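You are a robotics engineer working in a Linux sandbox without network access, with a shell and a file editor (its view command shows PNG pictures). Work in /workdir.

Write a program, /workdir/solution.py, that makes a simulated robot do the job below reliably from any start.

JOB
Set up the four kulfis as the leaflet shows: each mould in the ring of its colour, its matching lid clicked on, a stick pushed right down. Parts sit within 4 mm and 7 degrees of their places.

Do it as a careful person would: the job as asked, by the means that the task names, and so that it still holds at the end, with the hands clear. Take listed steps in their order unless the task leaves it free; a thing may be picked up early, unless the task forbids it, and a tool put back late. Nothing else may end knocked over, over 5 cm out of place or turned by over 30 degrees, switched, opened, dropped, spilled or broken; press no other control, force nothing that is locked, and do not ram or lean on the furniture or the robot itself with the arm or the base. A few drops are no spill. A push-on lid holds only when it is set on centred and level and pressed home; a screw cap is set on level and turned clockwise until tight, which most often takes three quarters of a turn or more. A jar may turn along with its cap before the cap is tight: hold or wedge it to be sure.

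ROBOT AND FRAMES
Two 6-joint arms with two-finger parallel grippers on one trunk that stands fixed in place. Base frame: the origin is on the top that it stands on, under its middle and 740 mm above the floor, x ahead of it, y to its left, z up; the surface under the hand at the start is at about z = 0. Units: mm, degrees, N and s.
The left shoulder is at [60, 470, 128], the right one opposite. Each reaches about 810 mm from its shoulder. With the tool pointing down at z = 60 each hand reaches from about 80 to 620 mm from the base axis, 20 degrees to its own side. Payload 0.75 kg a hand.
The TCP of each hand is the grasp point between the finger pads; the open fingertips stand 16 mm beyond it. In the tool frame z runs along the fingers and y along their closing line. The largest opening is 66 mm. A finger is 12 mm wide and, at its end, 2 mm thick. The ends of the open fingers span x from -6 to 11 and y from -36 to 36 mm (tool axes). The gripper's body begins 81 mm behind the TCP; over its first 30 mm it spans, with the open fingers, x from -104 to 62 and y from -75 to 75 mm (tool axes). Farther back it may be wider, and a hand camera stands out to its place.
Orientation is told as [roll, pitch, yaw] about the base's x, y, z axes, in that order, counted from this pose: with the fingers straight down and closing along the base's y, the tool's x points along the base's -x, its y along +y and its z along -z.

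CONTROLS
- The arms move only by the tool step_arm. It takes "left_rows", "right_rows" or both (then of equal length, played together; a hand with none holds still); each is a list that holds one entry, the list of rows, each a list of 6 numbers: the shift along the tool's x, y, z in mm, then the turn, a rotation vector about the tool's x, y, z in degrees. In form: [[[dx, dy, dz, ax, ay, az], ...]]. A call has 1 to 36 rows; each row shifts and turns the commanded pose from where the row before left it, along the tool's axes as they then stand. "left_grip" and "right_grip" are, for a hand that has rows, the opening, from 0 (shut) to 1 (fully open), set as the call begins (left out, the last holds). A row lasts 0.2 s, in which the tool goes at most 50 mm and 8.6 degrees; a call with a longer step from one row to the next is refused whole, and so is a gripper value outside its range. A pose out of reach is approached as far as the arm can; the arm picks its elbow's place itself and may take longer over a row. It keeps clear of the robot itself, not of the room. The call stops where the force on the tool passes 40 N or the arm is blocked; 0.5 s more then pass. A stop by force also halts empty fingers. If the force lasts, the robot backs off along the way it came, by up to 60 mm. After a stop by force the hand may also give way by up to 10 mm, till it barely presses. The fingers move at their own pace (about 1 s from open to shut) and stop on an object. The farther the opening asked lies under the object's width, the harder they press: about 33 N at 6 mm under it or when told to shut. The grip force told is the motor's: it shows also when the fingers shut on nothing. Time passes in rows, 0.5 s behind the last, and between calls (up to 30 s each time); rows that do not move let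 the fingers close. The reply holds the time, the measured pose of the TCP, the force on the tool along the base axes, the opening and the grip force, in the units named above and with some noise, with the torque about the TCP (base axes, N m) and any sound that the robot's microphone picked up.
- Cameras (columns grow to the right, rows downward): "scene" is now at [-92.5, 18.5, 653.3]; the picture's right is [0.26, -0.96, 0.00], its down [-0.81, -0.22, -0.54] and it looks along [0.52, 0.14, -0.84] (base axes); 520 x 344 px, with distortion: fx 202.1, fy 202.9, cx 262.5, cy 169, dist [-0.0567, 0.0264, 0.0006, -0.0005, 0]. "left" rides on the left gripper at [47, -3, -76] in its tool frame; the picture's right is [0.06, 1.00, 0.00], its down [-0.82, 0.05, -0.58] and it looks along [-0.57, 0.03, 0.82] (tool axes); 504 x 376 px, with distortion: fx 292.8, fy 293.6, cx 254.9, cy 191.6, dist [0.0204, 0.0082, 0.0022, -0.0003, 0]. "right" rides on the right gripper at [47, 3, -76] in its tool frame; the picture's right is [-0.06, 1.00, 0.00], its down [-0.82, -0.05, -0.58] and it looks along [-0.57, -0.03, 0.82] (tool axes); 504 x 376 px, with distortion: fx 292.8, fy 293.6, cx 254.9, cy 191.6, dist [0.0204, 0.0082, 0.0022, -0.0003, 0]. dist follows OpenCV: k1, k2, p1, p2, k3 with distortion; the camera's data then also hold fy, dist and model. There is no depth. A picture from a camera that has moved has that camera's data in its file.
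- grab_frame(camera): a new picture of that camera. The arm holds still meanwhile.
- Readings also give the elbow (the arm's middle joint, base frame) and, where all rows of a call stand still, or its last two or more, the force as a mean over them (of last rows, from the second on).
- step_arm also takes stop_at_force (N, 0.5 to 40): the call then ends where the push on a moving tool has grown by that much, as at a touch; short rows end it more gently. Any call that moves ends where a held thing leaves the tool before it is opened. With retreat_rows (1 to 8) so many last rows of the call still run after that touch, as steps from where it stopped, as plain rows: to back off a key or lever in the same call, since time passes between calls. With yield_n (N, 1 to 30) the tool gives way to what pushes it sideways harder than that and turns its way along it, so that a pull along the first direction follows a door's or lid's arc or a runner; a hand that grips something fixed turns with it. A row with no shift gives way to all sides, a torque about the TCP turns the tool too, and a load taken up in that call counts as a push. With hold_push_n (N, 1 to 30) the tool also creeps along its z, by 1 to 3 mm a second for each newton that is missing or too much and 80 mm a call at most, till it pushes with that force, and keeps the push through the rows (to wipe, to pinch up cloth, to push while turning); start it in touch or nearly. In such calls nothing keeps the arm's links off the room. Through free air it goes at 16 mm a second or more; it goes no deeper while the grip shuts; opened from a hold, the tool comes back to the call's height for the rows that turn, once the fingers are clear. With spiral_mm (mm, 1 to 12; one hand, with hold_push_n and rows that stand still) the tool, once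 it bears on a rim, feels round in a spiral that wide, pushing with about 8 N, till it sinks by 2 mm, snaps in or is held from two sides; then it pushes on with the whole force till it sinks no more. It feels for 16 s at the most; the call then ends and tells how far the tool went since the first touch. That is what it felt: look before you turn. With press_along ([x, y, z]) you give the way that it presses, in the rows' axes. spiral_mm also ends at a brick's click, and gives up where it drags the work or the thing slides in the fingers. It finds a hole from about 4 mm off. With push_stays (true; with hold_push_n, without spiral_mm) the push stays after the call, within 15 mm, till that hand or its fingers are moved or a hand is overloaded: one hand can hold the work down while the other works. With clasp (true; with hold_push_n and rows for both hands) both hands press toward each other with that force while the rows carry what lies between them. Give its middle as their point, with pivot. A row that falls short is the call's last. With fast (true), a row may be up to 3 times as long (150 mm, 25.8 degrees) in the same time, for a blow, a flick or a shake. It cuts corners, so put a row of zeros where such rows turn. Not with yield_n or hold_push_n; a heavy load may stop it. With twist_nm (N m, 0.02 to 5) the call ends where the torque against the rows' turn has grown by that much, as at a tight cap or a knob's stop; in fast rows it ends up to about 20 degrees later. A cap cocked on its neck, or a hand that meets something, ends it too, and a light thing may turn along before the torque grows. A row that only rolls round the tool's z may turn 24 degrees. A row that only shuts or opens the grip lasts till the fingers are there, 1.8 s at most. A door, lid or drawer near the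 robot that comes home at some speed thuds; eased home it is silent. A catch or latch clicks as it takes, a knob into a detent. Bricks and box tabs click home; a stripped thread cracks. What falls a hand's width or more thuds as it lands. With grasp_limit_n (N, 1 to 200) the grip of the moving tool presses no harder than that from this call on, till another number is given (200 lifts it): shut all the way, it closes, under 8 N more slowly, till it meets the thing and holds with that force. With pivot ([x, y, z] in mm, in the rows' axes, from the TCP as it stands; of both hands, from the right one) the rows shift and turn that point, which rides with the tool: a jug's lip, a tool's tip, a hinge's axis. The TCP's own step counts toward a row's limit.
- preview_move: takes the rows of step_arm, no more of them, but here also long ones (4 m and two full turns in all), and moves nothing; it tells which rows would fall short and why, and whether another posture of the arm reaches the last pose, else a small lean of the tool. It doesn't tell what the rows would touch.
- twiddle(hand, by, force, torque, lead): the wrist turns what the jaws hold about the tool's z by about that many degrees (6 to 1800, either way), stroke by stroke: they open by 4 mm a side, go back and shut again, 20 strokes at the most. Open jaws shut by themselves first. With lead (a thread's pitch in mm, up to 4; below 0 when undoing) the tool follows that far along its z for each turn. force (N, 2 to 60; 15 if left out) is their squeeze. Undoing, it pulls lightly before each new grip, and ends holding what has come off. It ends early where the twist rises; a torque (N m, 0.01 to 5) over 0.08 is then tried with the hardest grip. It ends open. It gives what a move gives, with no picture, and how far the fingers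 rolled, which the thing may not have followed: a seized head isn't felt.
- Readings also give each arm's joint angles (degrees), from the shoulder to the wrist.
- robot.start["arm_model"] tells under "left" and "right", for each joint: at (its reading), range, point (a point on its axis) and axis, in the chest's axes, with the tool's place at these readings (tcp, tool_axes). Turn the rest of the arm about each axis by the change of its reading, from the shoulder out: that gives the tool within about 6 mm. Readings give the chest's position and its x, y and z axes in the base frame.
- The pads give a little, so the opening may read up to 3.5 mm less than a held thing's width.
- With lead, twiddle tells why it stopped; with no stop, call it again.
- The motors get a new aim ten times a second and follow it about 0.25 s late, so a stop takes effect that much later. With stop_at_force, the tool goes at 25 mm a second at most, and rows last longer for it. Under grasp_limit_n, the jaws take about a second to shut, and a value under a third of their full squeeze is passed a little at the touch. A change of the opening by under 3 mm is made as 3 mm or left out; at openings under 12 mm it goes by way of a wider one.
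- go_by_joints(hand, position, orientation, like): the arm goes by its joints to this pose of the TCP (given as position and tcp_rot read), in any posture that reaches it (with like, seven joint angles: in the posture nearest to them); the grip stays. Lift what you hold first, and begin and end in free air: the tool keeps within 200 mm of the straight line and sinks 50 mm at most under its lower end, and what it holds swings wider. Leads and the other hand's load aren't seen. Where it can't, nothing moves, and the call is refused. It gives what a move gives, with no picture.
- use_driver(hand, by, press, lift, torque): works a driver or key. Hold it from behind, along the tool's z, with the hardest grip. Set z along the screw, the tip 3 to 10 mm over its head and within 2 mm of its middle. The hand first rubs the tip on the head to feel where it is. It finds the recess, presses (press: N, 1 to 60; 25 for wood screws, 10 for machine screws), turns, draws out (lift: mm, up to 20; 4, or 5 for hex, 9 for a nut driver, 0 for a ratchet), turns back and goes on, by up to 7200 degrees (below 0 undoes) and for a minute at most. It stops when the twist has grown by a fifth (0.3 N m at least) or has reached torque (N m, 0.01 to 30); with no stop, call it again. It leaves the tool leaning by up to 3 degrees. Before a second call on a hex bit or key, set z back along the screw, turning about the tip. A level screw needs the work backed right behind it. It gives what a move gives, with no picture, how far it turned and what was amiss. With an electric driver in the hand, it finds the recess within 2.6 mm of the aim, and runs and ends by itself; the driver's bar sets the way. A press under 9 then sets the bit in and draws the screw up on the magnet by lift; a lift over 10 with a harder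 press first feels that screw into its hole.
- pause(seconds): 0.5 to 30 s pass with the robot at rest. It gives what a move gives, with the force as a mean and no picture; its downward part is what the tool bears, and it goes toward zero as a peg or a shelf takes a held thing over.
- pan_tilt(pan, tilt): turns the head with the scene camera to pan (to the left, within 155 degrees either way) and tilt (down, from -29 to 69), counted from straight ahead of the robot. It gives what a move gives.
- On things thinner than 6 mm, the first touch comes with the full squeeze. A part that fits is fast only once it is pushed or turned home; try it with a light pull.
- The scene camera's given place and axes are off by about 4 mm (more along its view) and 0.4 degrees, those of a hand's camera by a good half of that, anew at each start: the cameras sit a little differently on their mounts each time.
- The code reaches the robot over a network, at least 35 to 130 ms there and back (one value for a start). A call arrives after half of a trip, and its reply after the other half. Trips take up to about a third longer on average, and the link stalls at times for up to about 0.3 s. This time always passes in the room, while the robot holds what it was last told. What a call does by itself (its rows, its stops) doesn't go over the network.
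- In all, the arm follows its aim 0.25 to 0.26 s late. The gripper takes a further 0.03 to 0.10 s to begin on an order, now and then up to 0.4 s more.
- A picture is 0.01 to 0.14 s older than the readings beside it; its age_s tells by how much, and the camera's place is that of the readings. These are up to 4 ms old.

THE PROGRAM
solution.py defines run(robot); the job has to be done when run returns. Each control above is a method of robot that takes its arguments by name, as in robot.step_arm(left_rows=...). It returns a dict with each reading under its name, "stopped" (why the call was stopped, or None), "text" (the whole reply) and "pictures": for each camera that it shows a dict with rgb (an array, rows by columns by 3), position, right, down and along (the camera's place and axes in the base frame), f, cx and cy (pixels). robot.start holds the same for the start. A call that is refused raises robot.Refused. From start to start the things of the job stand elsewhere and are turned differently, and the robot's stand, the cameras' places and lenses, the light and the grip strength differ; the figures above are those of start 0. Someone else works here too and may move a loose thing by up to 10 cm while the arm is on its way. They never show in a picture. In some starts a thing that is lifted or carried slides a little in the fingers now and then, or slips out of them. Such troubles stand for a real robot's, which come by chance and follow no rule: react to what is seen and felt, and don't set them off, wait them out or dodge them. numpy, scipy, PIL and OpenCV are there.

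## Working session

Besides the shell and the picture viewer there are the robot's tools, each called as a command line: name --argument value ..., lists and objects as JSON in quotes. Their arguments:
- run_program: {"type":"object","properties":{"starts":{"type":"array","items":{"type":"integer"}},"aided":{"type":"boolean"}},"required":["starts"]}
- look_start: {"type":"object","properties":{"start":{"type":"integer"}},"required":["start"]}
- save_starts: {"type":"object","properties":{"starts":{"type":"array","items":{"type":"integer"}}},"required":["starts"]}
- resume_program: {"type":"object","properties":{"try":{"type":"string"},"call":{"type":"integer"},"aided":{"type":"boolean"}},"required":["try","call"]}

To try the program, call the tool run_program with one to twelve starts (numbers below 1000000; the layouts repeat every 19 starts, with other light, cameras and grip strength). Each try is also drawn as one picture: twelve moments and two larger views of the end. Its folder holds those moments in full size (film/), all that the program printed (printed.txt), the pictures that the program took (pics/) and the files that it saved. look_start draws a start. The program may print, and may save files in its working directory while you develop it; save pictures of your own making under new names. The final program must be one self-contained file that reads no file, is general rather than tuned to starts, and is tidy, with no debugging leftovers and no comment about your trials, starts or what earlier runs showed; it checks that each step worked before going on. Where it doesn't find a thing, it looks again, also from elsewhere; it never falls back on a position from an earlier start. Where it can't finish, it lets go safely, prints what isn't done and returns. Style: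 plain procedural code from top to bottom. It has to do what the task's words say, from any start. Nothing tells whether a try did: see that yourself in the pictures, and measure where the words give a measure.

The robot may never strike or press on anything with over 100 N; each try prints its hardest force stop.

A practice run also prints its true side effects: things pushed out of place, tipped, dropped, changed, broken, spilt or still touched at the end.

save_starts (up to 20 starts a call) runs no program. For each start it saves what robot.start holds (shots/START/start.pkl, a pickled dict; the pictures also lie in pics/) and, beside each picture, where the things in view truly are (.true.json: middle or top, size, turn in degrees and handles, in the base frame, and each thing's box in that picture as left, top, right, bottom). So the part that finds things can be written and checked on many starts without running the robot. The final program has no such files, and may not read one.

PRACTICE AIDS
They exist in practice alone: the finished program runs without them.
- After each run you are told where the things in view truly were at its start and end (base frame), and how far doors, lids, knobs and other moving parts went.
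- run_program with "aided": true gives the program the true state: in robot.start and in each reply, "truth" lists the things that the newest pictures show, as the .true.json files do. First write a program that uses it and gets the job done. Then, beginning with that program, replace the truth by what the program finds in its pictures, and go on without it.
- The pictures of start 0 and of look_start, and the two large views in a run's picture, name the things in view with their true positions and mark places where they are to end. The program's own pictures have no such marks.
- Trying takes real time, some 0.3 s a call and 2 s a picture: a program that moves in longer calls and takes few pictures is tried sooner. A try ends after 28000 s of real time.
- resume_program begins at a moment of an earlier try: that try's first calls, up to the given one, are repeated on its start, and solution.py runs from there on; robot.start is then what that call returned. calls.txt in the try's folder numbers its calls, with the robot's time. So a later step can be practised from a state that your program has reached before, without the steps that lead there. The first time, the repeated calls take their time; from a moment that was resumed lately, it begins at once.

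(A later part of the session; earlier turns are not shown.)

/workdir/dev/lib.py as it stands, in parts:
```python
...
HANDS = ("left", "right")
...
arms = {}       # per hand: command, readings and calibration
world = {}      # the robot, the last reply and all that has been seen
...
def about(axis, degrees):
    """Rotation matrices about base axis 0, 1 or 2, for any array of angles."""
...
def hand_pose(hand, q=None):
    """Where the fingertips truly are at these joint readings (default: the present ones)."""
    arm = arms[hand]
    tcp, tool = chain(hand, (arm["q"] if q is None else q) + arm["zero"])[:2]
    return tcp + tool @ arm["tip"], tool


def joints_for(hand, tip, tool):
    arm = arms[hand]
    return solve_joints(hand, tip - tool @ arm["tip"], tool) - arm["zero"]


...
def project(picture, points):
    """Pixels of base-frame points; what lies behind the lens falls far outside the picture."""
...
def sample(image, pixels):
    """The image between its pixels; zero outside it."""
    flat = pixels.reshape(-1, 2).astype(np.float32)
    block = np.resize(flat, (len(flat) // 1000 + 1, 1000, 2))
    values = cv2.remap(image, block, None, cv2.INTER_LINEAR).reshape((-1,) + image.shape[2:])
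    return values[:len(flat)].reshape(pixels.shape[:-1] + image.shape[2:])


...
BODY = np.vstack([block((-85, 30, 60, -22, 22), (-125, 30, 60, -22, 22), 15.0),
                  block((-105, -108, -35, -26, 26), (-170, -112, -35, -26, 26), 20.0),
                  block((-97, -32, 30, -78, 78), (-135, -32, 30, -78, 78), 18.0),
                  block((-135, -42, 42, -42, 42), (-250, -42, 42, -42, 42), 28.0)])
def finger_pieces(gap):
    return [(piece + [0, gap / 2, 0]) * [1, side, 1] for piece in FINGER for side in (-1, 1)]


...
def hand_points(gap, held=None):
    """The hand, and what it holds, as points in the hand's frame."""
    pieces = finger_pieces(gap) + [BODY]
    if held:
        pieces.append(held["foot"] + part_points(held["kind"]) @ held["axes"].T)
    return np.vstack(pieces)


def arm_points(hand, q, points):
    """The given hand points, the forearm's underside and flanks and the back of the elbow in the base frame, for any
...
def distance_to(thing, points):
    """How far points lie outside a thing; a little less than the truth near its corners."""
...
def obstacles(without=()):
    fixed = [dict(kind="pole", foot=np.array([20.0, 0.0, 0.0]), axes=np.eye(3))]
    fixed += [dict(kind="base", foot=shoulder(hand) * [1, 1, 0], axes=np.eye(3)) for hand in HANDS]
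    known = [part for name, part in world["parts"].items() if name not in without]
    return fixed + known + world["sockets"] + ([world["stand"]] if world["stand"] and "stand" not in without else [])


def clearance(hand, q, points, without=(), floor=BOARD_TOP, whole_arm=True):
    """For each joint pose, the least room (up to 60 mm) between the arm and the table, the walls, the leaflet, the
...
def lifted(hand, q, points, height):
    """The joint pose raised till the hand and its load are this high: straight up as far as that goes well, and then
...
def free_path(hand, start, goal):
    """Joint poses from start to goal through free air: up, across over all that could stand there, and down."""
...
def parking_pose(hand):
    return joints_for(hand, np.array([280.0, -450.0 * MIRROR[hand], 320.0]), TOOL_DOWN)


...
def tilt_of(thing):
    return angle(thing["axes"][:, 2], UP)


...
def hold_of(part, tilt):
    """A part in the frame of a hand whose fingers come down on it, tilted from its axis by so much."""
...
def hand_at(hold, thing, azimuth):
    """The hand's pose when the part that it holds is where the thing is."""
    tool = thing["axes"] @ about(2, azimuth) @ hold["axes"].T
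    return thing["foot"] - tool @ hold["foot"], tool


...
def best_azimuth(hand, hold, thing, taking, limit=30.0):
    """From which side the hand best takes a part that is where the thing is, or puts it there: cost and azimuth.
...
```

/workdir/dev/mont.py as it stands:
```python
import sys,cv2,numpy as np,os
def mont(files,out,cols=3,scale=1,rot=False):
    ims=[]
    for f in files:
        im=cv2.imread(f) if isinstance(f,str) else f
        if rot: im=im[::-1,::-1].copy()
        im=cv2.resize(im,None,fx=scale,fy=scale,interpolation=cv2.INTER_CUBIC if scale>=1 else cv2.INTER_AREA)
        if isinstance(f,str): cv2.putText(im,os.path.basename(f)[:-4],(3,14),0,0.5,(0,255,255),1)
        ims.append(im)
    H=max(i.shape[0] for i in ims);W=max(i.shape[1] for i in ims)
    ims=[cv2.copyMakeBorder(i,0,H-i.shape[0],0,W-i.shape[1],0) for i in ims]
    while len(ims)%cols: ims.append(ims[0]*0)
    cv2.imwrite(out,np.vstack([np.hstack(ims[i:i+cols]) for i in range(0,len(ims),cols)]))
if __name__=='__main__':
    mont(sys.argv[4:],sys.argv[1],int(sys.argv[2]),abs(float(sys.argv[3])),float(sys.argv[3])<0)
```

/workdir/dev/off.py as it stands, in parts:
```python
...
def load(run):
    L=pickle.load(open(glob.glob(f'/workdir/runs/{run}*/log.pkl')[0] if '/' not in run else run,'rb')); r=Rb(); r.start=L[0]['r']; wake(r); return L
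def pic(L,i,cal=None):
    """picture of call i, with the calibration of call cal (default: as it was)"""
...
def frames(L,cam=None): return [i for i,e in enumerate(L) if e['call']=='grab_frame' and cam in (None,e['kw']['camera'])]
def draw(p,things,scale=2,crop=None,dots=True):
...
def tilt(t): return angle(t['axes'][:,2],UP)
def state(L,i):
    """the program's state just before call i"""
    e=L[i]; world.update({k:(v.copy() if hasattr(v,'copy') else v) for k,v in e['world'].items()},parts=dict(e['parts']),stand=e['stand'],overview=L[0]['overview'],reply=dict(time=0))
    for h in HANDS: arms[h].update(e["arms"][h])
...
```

```bash
cd /workdir && cat dev/off.py && sed -n '/^#405/,/^#413/p' runs/014_start10/log.txt | cut -c1-170 && cat > /tmp/a.py <<'E'
from off import *
L=load('014_start10')
for i in range(404,410): print(i, L[i]['call'], {k:(len(v[0]) if 'rows' in k else v) for k,v in L[i]['kw'].items()})
state(L,406)
name=('lid','brown'); part=world['parts'][name]; hold=hold_of(part,40); hand='right'
c,az=best_azimuth(hand,hold,part,True); print(c,az)
tip,tool=hand_at(hold,part,az); goal=joints_for(hand,tip-tool[:,2]*50,tool); print(arms[hand]['q'],goal)
arms[hand]['gap']=36
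pts=hand_points(36)
print(clearance(hand,np.array([arms[hand]['q'],goal]),pts))
print(free_path(hand,arms[hand]['q'],goal), free_path(hand,parking_pose(hand),goal))
for h in (105,140,180,230,290):
    over=[lifted(hand,q,pts,h) for q in (parking_pose(hand),goal)]
    legs=[np.linspace(a,b,int(np.abs(b-a).max()/2)+2) for a,b in zip([parking_pose(hand),*over],[*over,goal])]
    print(h,[clearance(hand,l,pts).min() for l in legs], over[1])
for n,p in world['parts'].items(): print(n,p['foot'],tilt_of(p))
E
./py /tmp/a.py
```

```text
import sys; sys.path.insert(0,'/workdir/dev')
from lib import *; import lib
from mont import mont
import glob
class Rb: pass
def load(run):
    L=pickle.load(open(glob.glob(f'/workdir/runs/{run}*/log.pkl')[0] if '/' not in run else run,'rb')); r=Rb(); r.start=L[0]['r']; wake(r); return L
def pic(L,i,cal=None):
    """picture of call i, with the calibration of call cal (default: as it was)"""
    e=L[i]; c=e['kw']['camera']
    for h in HANDS:
        arms[h].update(e['arms'][h])
        if cal is not None: arms[h].update({k:L[cal]['arms'][h][k] for k in ('zero','mount','tip')})
    world['parts']=dict(e['parts']); world['stand']=e['stand']
    if not world['white'].get(c):
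        world['white'][c]=[white_of(x['r']['pictures'][c]['rgb'].astype(np.float32)) for x in L[1:] if x['call']=='grab_frame' and x['kw']['camera']==c][:8]
    p=develop(c,e['r']['pictures'][c]); p['truth']=true_parts(e['r'].get('truth',[])); p['i']=i; return p
def frames(L,cam=None): return [i for i,e in enumerate(L) if e['call']=='grab_frame' and cam in (None,e['kw']['camera'])]
def draw(p,things,scale=2,crop=None,dots=True):
    im=cv2.resize(np.clip((p['rgb']/255)**0.8*255,0,255).astype(np.uint8)[...,::-1],None,fx=scale,fy=scale,interpolation=cv2.INTER_CUBIC)
    for t in things if dots else ():
        for tint,e in edges_of(t,p):
            for u,k in zip(project(p,e[:,:3]),e[:,9]):
                if abs(u).max()<2000: cv2.circle(im,tuple(np.round((u+0.5)*scale-0.5).astype(int)),1 if scale>1.4 else 0,(0,0,255) if k else (255,80,0),-1)
    if crop:
        u=(project(p,things[0]['foot']+things[0]['axes'][:,2]*HEIGHT[things[0]['kind']]/2)*scale).astype(int); h=int(crop*scale)
        u=np.clip(u,0,[im.shape[1],im.shape[0]])
        im=cv2.copyMakeBorder(im,h,h,h,h,0)[u[1]:u[1]+2*h,u[0]:u[0]+2*h]
    im=im[::-1,::-1].copy(); cv2.putText(im,str(p.get('i','')),(3,14),0,0.5,(0,255,255),1); return im
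def tilt(t): return angle(t['axes'][:,2],UP)
def state(L,i):
    """the program's state just before call i"""
    e=L[i]; world.update({k:(v.copy() if hasattr(v,'copy') else v) for k,v in e['world'].items()},parts=dict(e['parts']),stand=e['stand'],overview=L[0]['overview'],reply=dict(time=0))
    for h in HANDS: arms[h].update(e["arms"][h])
lib.note=print
#405 t718 route ('lid', 'brown') [ 353.79 -257.67    7.03] tilt 1 1.9 right 40.0 seat None
#409 t724 route ('lid', 'brown') [ 353.69 -257.76    7.32] tilt 1 1.9 right 40.0 seat None
#413 t729 route ('lid', 'brown') [ 353.62 -257.39    7.15] tilt 1 1.9 right 40.0 seat None
404 step_arm {'right_rows': 2, 'right_grip': 1.0}
405 grab_frame {'camera': 'right'}
406 step_arm {'right_rows': 2, 'right_grip': 0.5454545454545454}
407 step_arm {'right_rows': 3}
408 step_arm {'right_rows': 2, 'right_grip': 1.0}
409 grab_frame {'camera': 'right'}
1.2131580952123409 -52.5
[ 43.95 -19.39 136.49 -10.51  40.45  34.62] [ 58.13  15.93 106.84 -30.72  78.23 126.46]
[24.64 31.3 ]
[array([ 43.95, -20.61, 134.97,  -9.62,  43.09,  33.44]), array([ 58.13,  11.48, 103.04, -29.92,  84.85, 121.48]), array([ 58.13,  15.93, 106.84, -30.72,  78.23, 126.46])] [array([ 58.13,  11.48, 103.04, -29.92,  84.85, 121.48]), array([ 58.13,  15.93, 106.84, -30.72,  78.23, 126.46])]
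105 [np.float32(60.0), np.float32(60.0), np.float32(31.302221)] [ 58.13  11.48 103.04 -29.92  84.85 121.48]
140 [np.float32(60.0), np.float32(60.0), np.float32(31.302221)] [ 58.13   8.92  99.26 -29.71  89.98 117.73]
180 [np.float32(60.0), np.float32(60.0), np.float32(31.302221)] [ 58.13   6.61  92.92 -29.95  96.96 112.63]
230 [np.float32(60.0), np.float32(60.0), np.float32(31.302221)] [ 58.13   5.64  84.98 -30.88 104.1  107.22]
290 [np.float32(60.0), np.float32(60.0), np.float32(31.302221)] [ 58.13  -0.3   80.31 -31.65 107.75 104.31]
('lid', 'brown') [ 353.79 -257.67    7.03] 0.6639605920952315
('stick', 0) [ 441.14 -269.25    6.17] 0.13593124264267242
('stick', 1) [ 439.12 -229.95    6.35] 0.04539948193277551
('stick', 2) [ 444.05 -145.94    4.58] 0.21795158723417946
('stick', 3) [ 444.52 -145.61    4.04] 0.2353017293984027
('mould', 'yellow') [216.26 174.47   7.  ] 0.0
('mould', 'green') [282.94 147.3    7.  ] 0.0
('mould', 'pink') [349.62 120.14   7.  ] 0.0
('mould', 'brown') [416.3   92.97   7.  ] 0.0
('lid', 'yellow') [216.26 174.47  79.5 ] 0.0
('lid', 'green') [282.94 147.3   79.5 ] 0.0
('lid', 'pink') [349.62 120.14  80.11] 0.0
```

```bash
cd /workdir && cat > /tmp/a.py <<'E'
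from off import *
L=load('014_start10')
state(L,407)
name=('lid','brown'); part=world['parts'][name]; hold=hold_of(part,40); hand='right'
print(arms[hand]['gap'], arms[hand]['held'], arms['left']['held'], arms['left']['q'], arms['left']['planned'])
c,az=best_azimuth(hand,hold,part,True); print(c,az)
tip,tool=hand_at(hold,part,az); goal=joints_for(hand,tip-tool[:,2]*50,tool); print(arms[hand]['q'],goal)
pts=hand_points(arms[hand]['gap'])
print(clearance(hand,np.array([arms[hand]['q'],goal]),pts))
print(free_path(hand,arms[hand]['q'],goal))
print(L[406]['r']['right_finger_gap'], L[406]['r']['stopped'])
print(L[407]['kw'])
for i in range(395,406): print(i, L[i]['call'], {k:(len(v[0]) if 'rows' in k else v) for k,v in L[i]['kw'].items()})
E
./py /tmp/a.py
```

```text
36.0 None None [  6.47 -21.53  90.37  -4.   111.05   5.34] []
1.2131580952123409 -52.5
[ 43.92 -19.36 136.5  -10.26  40.53  34.5 ] [ 58.13  15.93 106.84 -30.72  78.23 126.46]
[24.8 31.3]
None
36.0 None
{'right_rows': [[[1.8967607442533854, -0.8998459912102603, -3.3834034536214332, -0.3193805720634128, -0.6657458431506598, 0.12104085712395643], [0.0, 0.0, 0.0, 0.0, 0.0, 0.0], [0.0, 0.0, 0.0, 0.0, 0.0, 0.0]]]}
395 step_arm {'right_rows': 4}
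396 step_arm {'right_rows': 4}
397 step_arm {'right_rows': 4}
398 step_arm {'right_rows': 6}
399 step_arm {'right_rows': 6}
400 step_arm {'left_rows': 3}
401 grab_frame {'camera': 'left'}
402 step_arm {'left_rows': 11}
403 step_arm {'right_rows': 12}
404 step_arm {'right_rows': 2, 'right_grip': 1.0}
405 grab_frame {'camera': 'right'}
```

```bash
cd /workdir && cat >> /tmp/a.py <<'E'
for tgt in (goal, parking_pose(hand)):
  for h in (105,140,180,230,290):
    over=[lifted(hand,q,pts,h) for q in (arms[hand]['q'],tgt)]
    legs=[np.linspace(a,b,int(np.abs(b-a).max()/2)+2) for a,b in zip([arms[hand]['q'],*over],[*over,tgt])]
    print(h,[clearance(hand,l,pts).min() for l in legs], over[0], arm_points(hand, legs[1], pts)[..., 2].min())
print(hand_pose(hand))
E
./py /tmp/a.py | tail -14
```

```text
405 grab_frame {'camera': 'right'}
105 [np.float32(16.453674), np.float32(16.453674), np.float32(31.302221)] [ 43.92 -21.67 133.37  -8.64  45.76  32.31] 104.85185815088337
140 [np.float32(10.124207), np.float32(10.124207), np.float32(31.302221)] [ 43.92 -23.45 129.93  -7.45  50.82  30.56] 136.37721701214434
180 [np.float32(2.6629639), np.float32(2.6629639), np.float32(31.302221)] [ 43.92 -25.59 122.21  -5.89  60.44  27.85] 184.87518494090338
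230 [np.float32(1.0192261), np.float32(1.0192261), np.float32(31.302221)] [ 43.92 -26.07 113.38  -4.97  69.54  25.74] 233.25741946511545
290 [np.float32(6.0095215), np.float32(6.0095215), np.float32(31.302221)] [ 43.92 -24.62 100.7   -4.37  80.58  23.51] 292.2261997108323
105 [np.float32(16.453674), np.float32(16.453674), np.float32(60.0)] [ 43.92 -21.67 133.37  -8.64  45.76  32.31] 116.63025564787641
140 [np.float32(10.124207), np.float32(10.124207), np.float32(60.0)] [ 43.92 -23.45 129.93  -7.45  50.82  30.56] 140.63025564787665
180 [np.float32(2.6629639), np.float32(2.6629639), np.float32(60.0)] [ 43.92 -25.59 122.21  -5.89  60.44  27.85] 188.63025564787642
230 [np.float32(1.0192261), np.float32(1.0192261), np.float32(60.0)] [ 43.92 -26.07 113.38  -4.97  69.54  25.74] 236.63025564787637
290 [np.float32(6.0095215), np.float32(6.0095215), np.float32(60.0)] [ 43.92 -24.62 100.7   -4.37  80.58  23.51] 296.63025564787637
(array([ 301.6 , -275.63,   95.26]), array([[-0.84, -0.36,  0.4 ],
       [-0.32,  0.93,  0.15],
       [-0.43, -0.  , -0.9 ]]))
```

```bash
cd /workdir && cat dev/mont.py && cat > /tmp/a.py <<'E'
from off import *
L=load('014_start10')
ims=[]
for i in [f for f in frames(L) if 574<=f<=582 or 659<=f<=668][:8]:
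    p=pic(L,i); t=L[i+1]['parts'].get(('stick',2))
    ims.append(draw(p,[t] if t else [],1.0))
    print(i,p['camera'],[ (v['t']['centre'],v['t']['tilt'],v['t']['yaw']) for k,v in p['truth'].items() if k[0]=='stick' and v['t']['tilt']>20], t and (t['foot']+t['axes'][:,2]*57.5, tilt(t)))
cv2.imwrite('v/a.png',mont(ims,4))
E
./py /tmp/a.py
```

```text
import sys,cv2,numpy as np,os
def mont(files,out,cols=3,scale=1,rot=False):
    ims=[]
    for f in files:
        im=cv2.imread(f) if isinstance(f,str) else f
        if rot: im=im[::-1,::-1].copy()
        im=cv2.resize(im,None,fx=scale,fy=scale,interpolation=cv2.INTER_CUBIC if scale>=1 else cv2.INTER_AREA)
        if isinstance(f,str): cv2.putText(im,os.path.basename(f)[:-4],(3,14),0,0.5,(0,255,255),1)
        ims.append(im)
    H=max(i.shape[0] for i in ims);W=max(i.shape[1] for i in ims)
    ims=[cv2.copyMakeBorder(i,0,H-i.shape[0],0,W-i.shape[1],0) for i in ims]
    while len(ims)%cols: ims.append(ims[0]*0)
    cv2.imwrite(out,np.vstack([np.hstack(ims[i:i+cols]) for i in range(0,len(ims),cols)]))
if __name__=='__main__':
    mont(sys.argv[4:],sys.argv[1],int(sys.argv[2]),abs(float(sys.argv[3])),float(sys.argv[3])<0)
574 right [([364.0, 31.0, 3.0], 90, 74.0)] (array([368.2 ,  14.76,  11.57]), np.float64(93.91427998910945))
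576 right [([364.0, 31.0, 3.0], 90, 74.0)] (array([368.64,   9.56,  17.64]), np.float64(80.7427804261962))
579 right [([364.0, 31.0, 3.0], 90, 74.0)] (array([373.25,  12.63,  15.65]), np.float64(80.29005114247178))
581 right [([364.0, 31.0, 3.0], 90, 74.0)] (array([375.77,  13.34,  13.58]), np.float64(82.61845104095784))
661 left [([364.0, 31.0, 3.0], 90, 74.0)] (array([363.7 ,  28.64,   9.17]), np.float64(86.2531370531959))
664 left [([364.0, 31.0, 3.0], 90, 74.0)] (array([352.23,  24.72,  12.44]), np.float64(85.997482064932))
666 left [([364.0, 31.0, 3.0], 90, 74.0)] (array([352.64,  24.94,  10.16]), np.float64(86.80562418799502))Traceback (most recent call last):
  File "/tmp/a.py", line 8, in <module>
    cv2.imwrite('v/a.png',mont(ims,4))
                          ~~~~^^^^^^^
  File "/workdir/dev/mont.py", line 13, in mont
    cv2.imwrite(out,np.vstack([np.hstack(ims[i:i+cols]) for i in range(0,len(ims),cols)]))
    ~~~~~~~~~~~^^^^^^^^^^^^^^^^^^^^^^^^^^^^^^^^^^^^^^^^^^^^^^^^^^^^^^^^^^^^^^^^^^^^^^^^^^^
cv2.error: OpenCV(4.12.0) :-1: error: (-5:Bad argument) in function 'imwrite'
> Overload resolution failed:
>  - Expected 'filename' to be a str or path-like object
>  - Expected 'filename' to be a str or path-like object
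```

View /workdir/v/a.png

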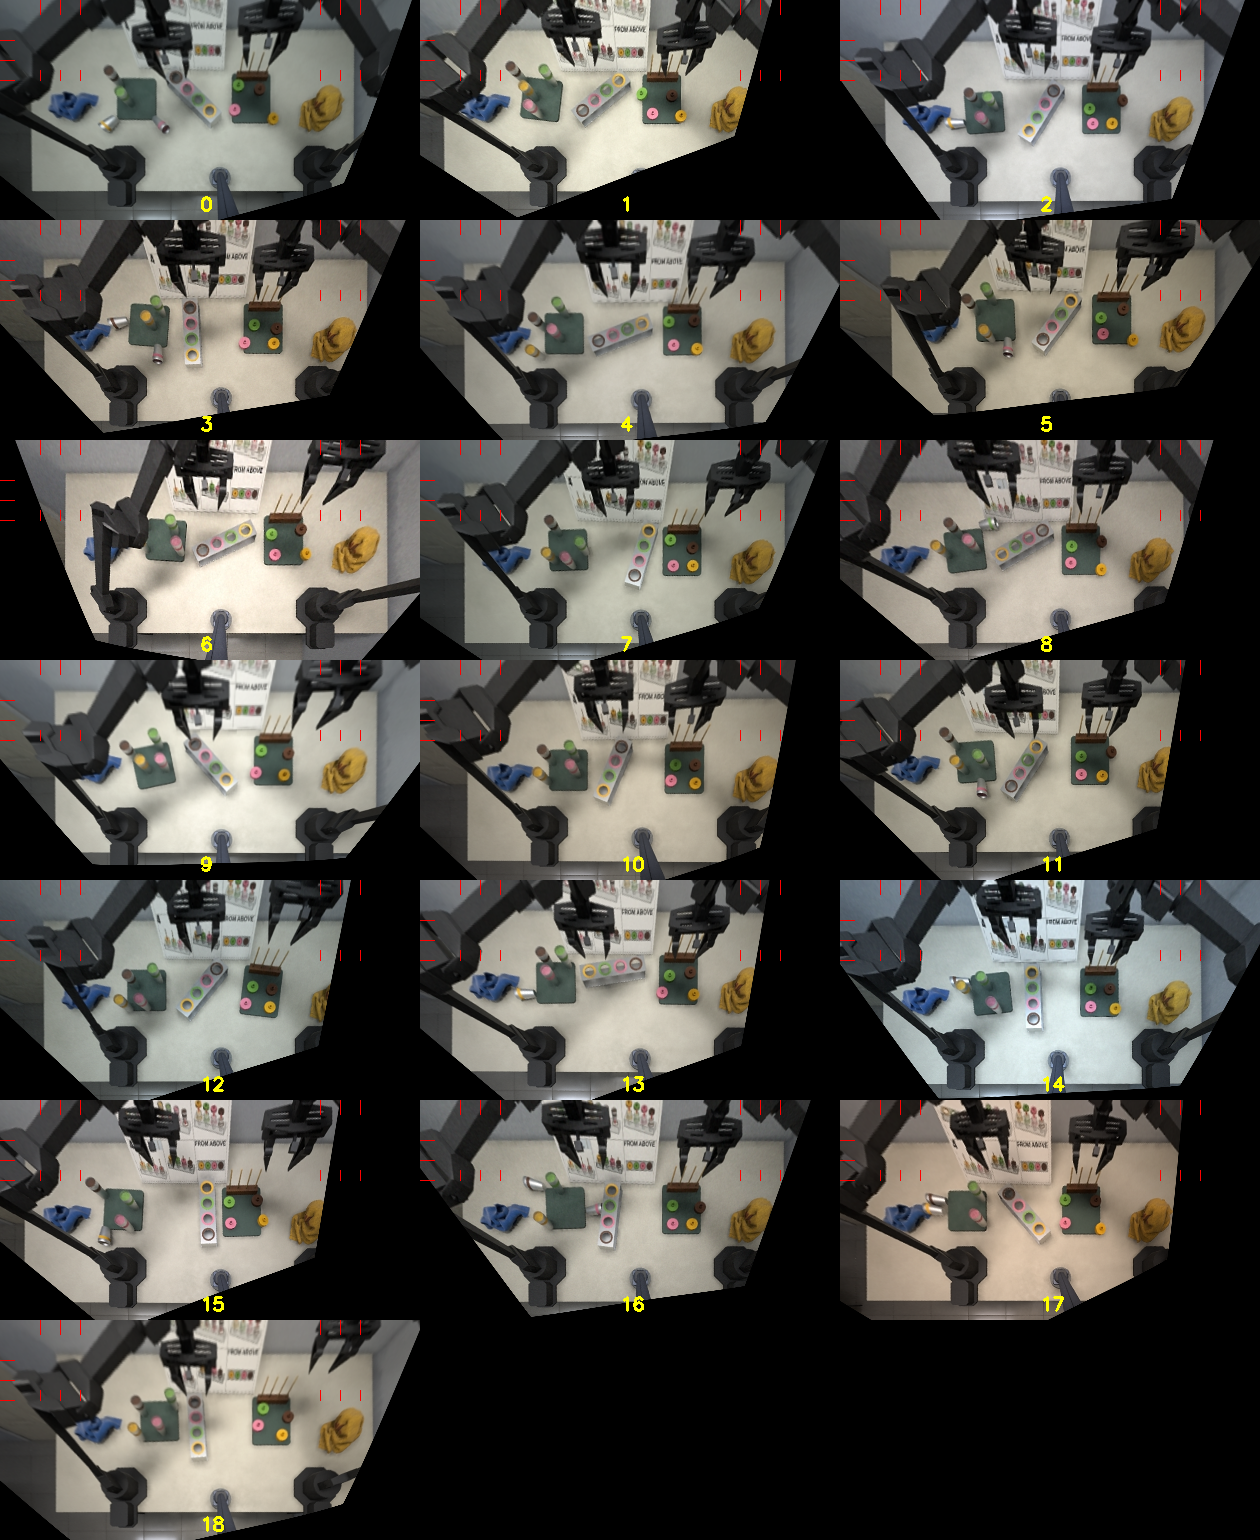

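```bash
cd /workdir && sed -i "s|cv2.imwrite('v/a.png',mont(ims,4))|mont(ims,'v/a.png',4,0.8)|" /tmp/a.py && ./py /tmp/a.py >/dev/null
```

```text
(no output)
```

View /workdir/v/a.png

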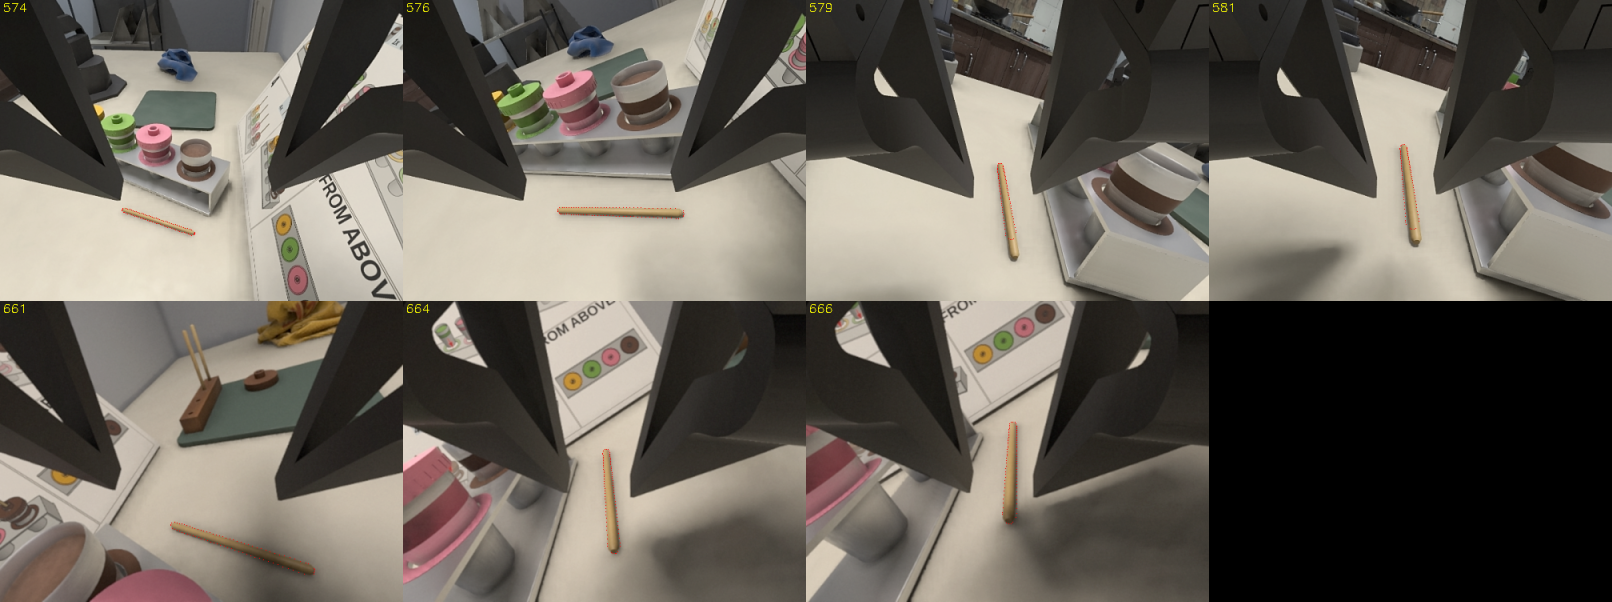

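```bash
cd /workdir && cat > /tmp/a.py <<'E'
from off import *
def show(run, calls):
    L=load(run)
    for i in calls:
        state(L,i+1)
        hand=[h for h in HANDS if h+'_rows' in L[i]['kw']][0]
        tip,tool=hand_pose(hand)
        pts=tip+np.vstack(finger_pieces(arms[hand]['gap']))@tool.T
        body=tip+BODY@tool.T
        cloud=arm_points(hand,arms[hand]['q'],hand_points(arms[hand]['gap']))
        d={str(t.get('name',t['kind'])):round(float(distance_to(t,cloud).min()),1) for t in obstacles()}
        print(run,i,hand,'tip',tip,'z',tool[:,2],'low finger %.1f body %.1f'%(pts[:,2].min(),body[:,2].min()),'gap',arms[hand]['gap'],'F',L[i]['r'][hand+'_force'],{k:v for k,v in d.items() if v<15})
show('014_start10',[562,564,565,587,621,669,670,685,701,765,766])
show('014_start9',[569,570])
show('014_start11',[562,563])
show('014_start17',[787,788])
show('014_start6',[375,388,401])
E
./py /tmp/a.py
```

```text
014_start10 562 right tip [481.2  -56.26   6.81] z [-0.09  0.34 -0.94] low finger 1.6 body 66.2 gap 25.9 F [4.0, 2.2, -0.3] {"('stick', 2)": 8.9}
014_start10 564 right tip [480.72 -56.44   0.61] z [-0.09  0.34 -0.94] low finger -4.6 body 59.9 gap 25.6 F [-2.5, -2.2, 3.5] {"('stick', 2)": 8.9}
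014_start10 565 right tip [479.78 -56.86  -0.31] z [-0.09  0.34 -0.94] low finger -2.8 body 59.1 gap 4.3 F [-1.3, -2.4, 4.4] {"('stick', 2)": -2.7}
014_start10 587 right tip [413.97   0.4    4.82] z [-0.42  0.46 -0.78] low finger -3.8 body 33.6 gap 26.0 F [0.9, 0.4, -0.2] {"('stick', 2)": 5.2, 'socket': 11.2}
014_start10 621 right tip [420.5    0.23   4.29] z [-0.32  0.44 -0.84] low finger -3.7 body 43.7 gap 26.0 F [-1.2, -2.1, 5.2] {"('stick', 2)": 5.6}
014_start10 669 left tip [312.35  36.68  10.36] z [ 0.55  0.31 -0.78] low finger 0.7 body 35.1 gap 25.3 F [-1.6, -0.3, 4.1] {"('stick', 2)": 9.1}
014_start10 670 left tip [312.99  37.09   7.59] z [ 0.55  0.32 -0.77] low finger 4.3 body 32.0 gap 0.0 F [-0.2, 0.2, 0.8] {"('stick', 2)": -1.9}
014_start10 685 left tip [308.23  38.89   9.87] z [ 0.67  0.14 -0.73] low finger 0.8 body 30.1 gap 25.3 F [-2.6, 5.9, 7.6] {"('stick', 2)": 8.5}
014_start10 701 left tip [308.66  38.25   9.54] z [ 0.66  0.14 -0.74] low finger 0.6 body 30.4 gap 25.3 F [-3.7, 6.1, 5.1] {"('stick', 2)": 9.4}
014_start10 765 left tip [308.69  37.54   9.73] z [ 0.67  0.12 -0.73] low finger 0.8 body 29.1 gap 25.3 F [-2.3, 2.3, 9.0] {"('stick', 2)": 8.5}
014_start10 766 left tip [307.12  36.36   4.5 ] z [ 0.67  0.11 -0.73] low finger 0.3 body 24.3 gap 0.0 F [-0.3, -0.4, 1.8] {"('stick', 2)": -0.6}
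014_start9 569 right tip [ 458.09 -392.98    2.74] z [ 0.01  0.39 -0.92] low finger 0.3 body 57.7 gap 25.7 F [-1.5, -2.1, 7.8] {"('stick', 2)": 8.5}
014_start9 570 right tip [ 458.36 -391.85    2.81] z [ 0.02  0.39 -0.92] low finger 0.4 body 56.6 gap 4.6 F [-1.4, -0.9, 9.3] {"('stick', 2)": -2.1}
014_start11 562 right tip [ 374.4  -313.58    3.71] z [ 0.14  0.08 -0.99] low finger 2.7 body 77.8 gap 26.2 F [-5.7, -2.9, 5.0] {"('stick', 0)": 10.1}
014_start11 563 right tip [ 376.96 -314.03    3.62] z [ 0.15  0.08 -0.99] low finger 2.6 body 77.0 gap 4.4 F [-1.9, -0.8, 1.3] {"('stick', 0)": -1.5}
014_start17 787 left tip [413.12  30.01   7.01] z [ 0.67  0.05 -0.74] low finger -0.5 body 27.1 gap 25.9 F [0.6, 0.2, 4.2] {"('stick', 0)": 9.2}
014_start17 788 left tip [410.08  29.34   4.46] z [ 0.67  0.06 -0.74] low finger -0.4 body 24.3 gap 4.4 F [-1.6, 2.6, 2.0] {"('stick', 0)": -1.4}
014_start6 375 right tip [ 354.2  -190.85    9.76] z [ 0.5   0.08 -0.86] low finger 4.9 body 50.9 gap 26.1 F [-1.5, 0.1, 7.6] {"('lid', 'pink')": 14.1, "('stick', 3)": 9.3}
014_start6 388 right tip [ 352.24 -191.51    9.63] z [ 0.49  0.07 -0.87] low finger 4.7 body 51.5 gap 26.5 F [0.6, 1.0, 5.7] {"('lid', 'pink')": 12.5, "('stick', 3)": 7.9}
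014_start6 401 right tip [ 345.6  -178.4    11.44] z [ 0.46  0.12 -0.88] low finger 8.5 body 57.2 gap 26.1 F [-3.5, -1.6, 7.9] {"('stick', 3)": 10.0}
```

```bash
cd /workdir && cat > /tmp/a.py <<'E'
from off import *
ims=[]
for run,fs in (('014_start6',[373,381,487,153]),('014_start15',[350,352,423,425]),('014_start17',[314,316,351,364])):
    L=load(run)
    for i in fs:
        i=max(f for f in frames(L) if f<=i)
        p=pic(L,i); ims.append(draw(p,[],1.0))
mont(ims,'v/a.png',4,0.85)
E
./py /tmp/a.py
```

```text
(no output)
```

View /workdir/v/a.png

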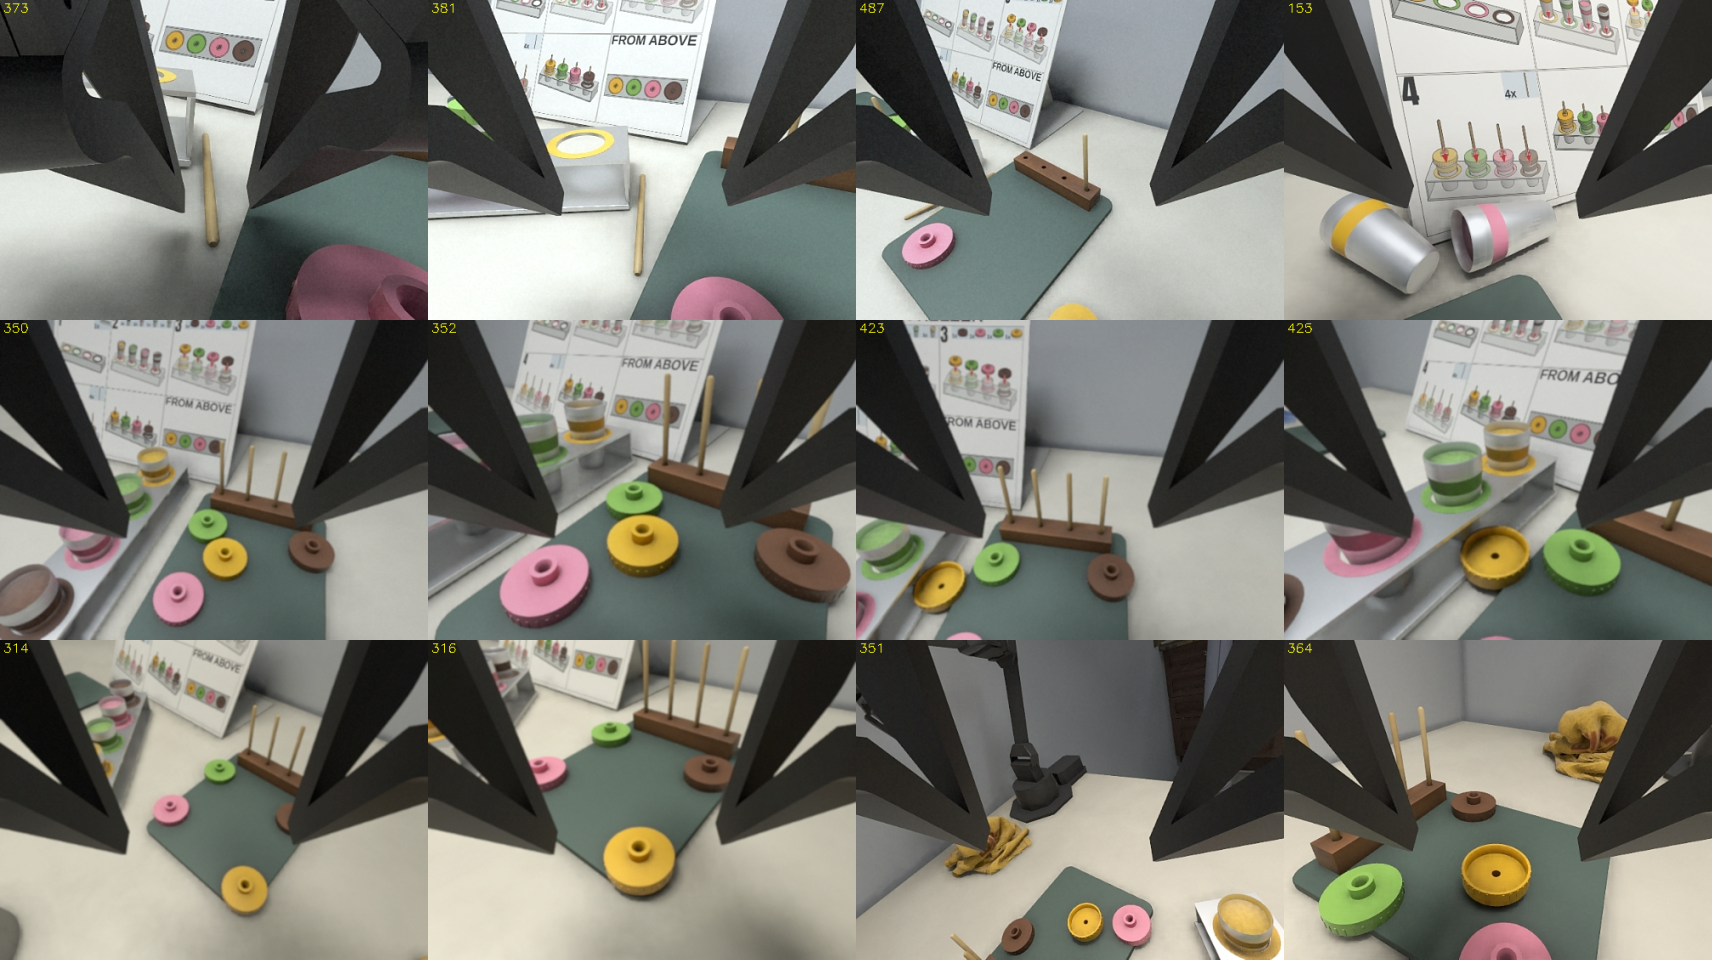

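```bash
cd /workdir && cat > /tmp/a.py <<'E'
from off import *
import os
ims=[]
for run in ('013_start0','013_start2','013_start13','014_start6','014_start15','014_start17'):
    L=load(run); p=L[0]['overview']
    t=[t for t in L[0]['r']['truth'] if 'leaf' in t['name']]
    print(run,[{k:v for k,v in x.items() if k not in('box','name')} for x in t])
    x,y=np.meshgrid(np.arange(760,380,-2.0),np.arange(560,-300,-2.0),indexing='ij')
    im=sample(p['rgb'],project(p,np.stack([x,y,0*x],-1)))
    im=np.clip(im/np.percentile(im,95)*235,0,255).astype(np.uint8)[...,::-1].copy()
    ims.append(im)
mont(ims,'v/a.png',3,1.2)
E
./py /tmp/a.py
```

```text
013_start0 [{'centre': [635.0, 186.0, 133.0], 'size': [420.0, 193.0, 265.0], 'yaw': -91.0, 'tilt': 0, 'foot_top_z': [0.0, 265.0]}]
013_start2 [{'centre': [591.0, 63.0, 133.0], 'size': [420.0, 193.0, 265.0], 'yaw': -91.0, 'tilt': 0, 'foot_top_z': [0.0, 265.0]}]
013_start13 [{'centre': [618.0, 149.0, 133.0], 'size': [420.0, 193.0, 265.0], 'yaw': -90.0, 'tilt': 0, 'foot_top_z': [0.0, 265.0]}]
014_start6 [{'centre': [633.0, 25.0, 133.0], 'size': [420.0, 193.0, 265.0], 'yaw': -92.0, 'tilt': 0, 'foot_top_z': [0.0, 265.0]}]
014_start15 [{'centre': [580.0, 180.0, 133.0], 'size': [420.0, 193.0, 265.0], 'yaw': -90.0, 'tilt': 0, 'foot_top_z': [0.0, 265.0]}]
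014_start17 [{'centre': [574.0, 252.0, 133.0], 'size': [420.0, 193.0, 265.0], 'yaw': -92.0, 'tilt': 0, 'foot_top_z': [0.0, 265.0]}]
```

View /workdir/v/a.png

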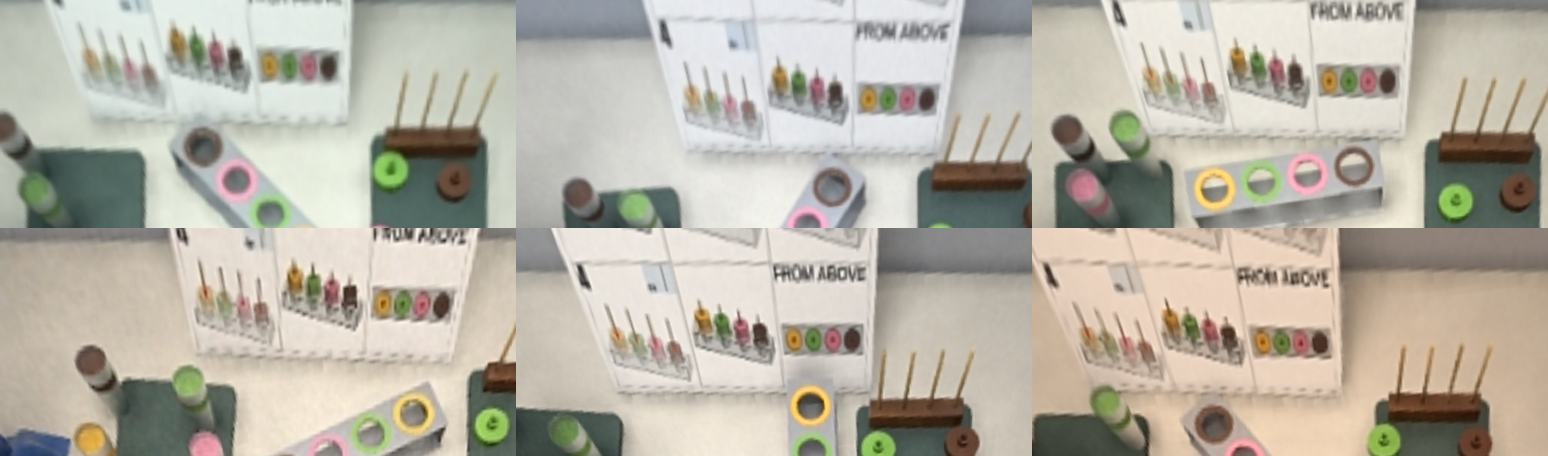

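```bash
cd /workdir && cat > /tmp/a.py <<'E'
from off import *
from scipy.optimize import minimize
for run in ('014_start6','014_start17','013_start0'):
    L=load(run); t=[t for t in L[0]['r']['truth'] if 'leaf' in t['name']][0]
    R=about(2,t['yaw']+90); c=np.array(t['centre'])*[1,1,0]
    ps=[pic(L,i) for i in frames(L) if i>55 and L[i]['kw']['camera']!='scene'][:70]
    u,v=np.meshgrid(np.arange(215,-215,-2.0),np.arange(200,0,-2.0))
    def tex(p,d,lean):
        P=c+np.stack([d+v*np.sin(np.radians(lean)),u,v*np.cos(np.radians(lean))],-1)@R.T
        px=project(p,P); g=sample(p['rgb'].mean(2),px); return g,sample(p['open'],px)>0.9
    ps=sorted(ps,key=lambda p:-tex(p,-96,25)[1].mean())[:14]
    def cost(x):
        T=[]
        for p in ps:
            g,m=tex(p,*x); g=cv2.GaussianBlur(g,(0,0),1.5)-cv2.GaussianBlur(g,(0,0),6); m=cv2.erode(m.astype(np.uint8),np.ones((13,13)))>0
            T.append(np.clip(g,-25,25)*m)
        T=np.array(T); return -((T.sum(0)**2).sum()-(T**2).sum())/(T**2).sum()
    best=min(((cost((d,l)),d,l) for d in range(-110,-70,6) for l in range(10,42,4)))
    r=minimize(cost,best[1:],method='Nelder-Mead',options=dict(xatol=0.3,fatol=1e-3,initial_simplex=np.array(best[1:])+[[0,0],[3,0],[0,2]])); print(run,best,r.x,r.fun)
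    if run=='014_start6':
        u,v=np.meshgrid(np.arange(240,-240,-1.0),np.arange(330,-20,-1.0))
        P=c+np.stack([r.x[0]+v*np.sin(np.radians(r.x[1])),u,v*np.cos(np.radians(r.x[1]))],-1)@R.T
        S=np.array([np.where((sample(p['open'],project(p,P))>0.9)[...,None],sample(p['rgb'],project(p,P)),np.nan) for p in ps])
        cv2.imwrite('v/a.png',cv2.resize(np.nan_to_num(np.nanmedian(S,0))[...,::-1].astype(np.uint8),None,fx=2,fy=2))
E
./py /tmp/a.py 2>&1 | grep -v Warn
```

```text
  cv2.imwrite('v/a.png',cv2.resize(np.nan_to_num(np.nanmedian(S,0))[...,::-1].astype(np.uint8),None,fx=2,fy=2))
014_start6 (np.float32(-9.024684), -98, 30) [-98.66  29.85] -9.307981491088867
014_start17 (np.float32(-6.2897267), -104, 30) [-103.83   30.22] -6.304699897766113
013_start0 (np.float32(-4.3104777), -98, 30) [-99.78  29.83] -4.5008158683776855
```

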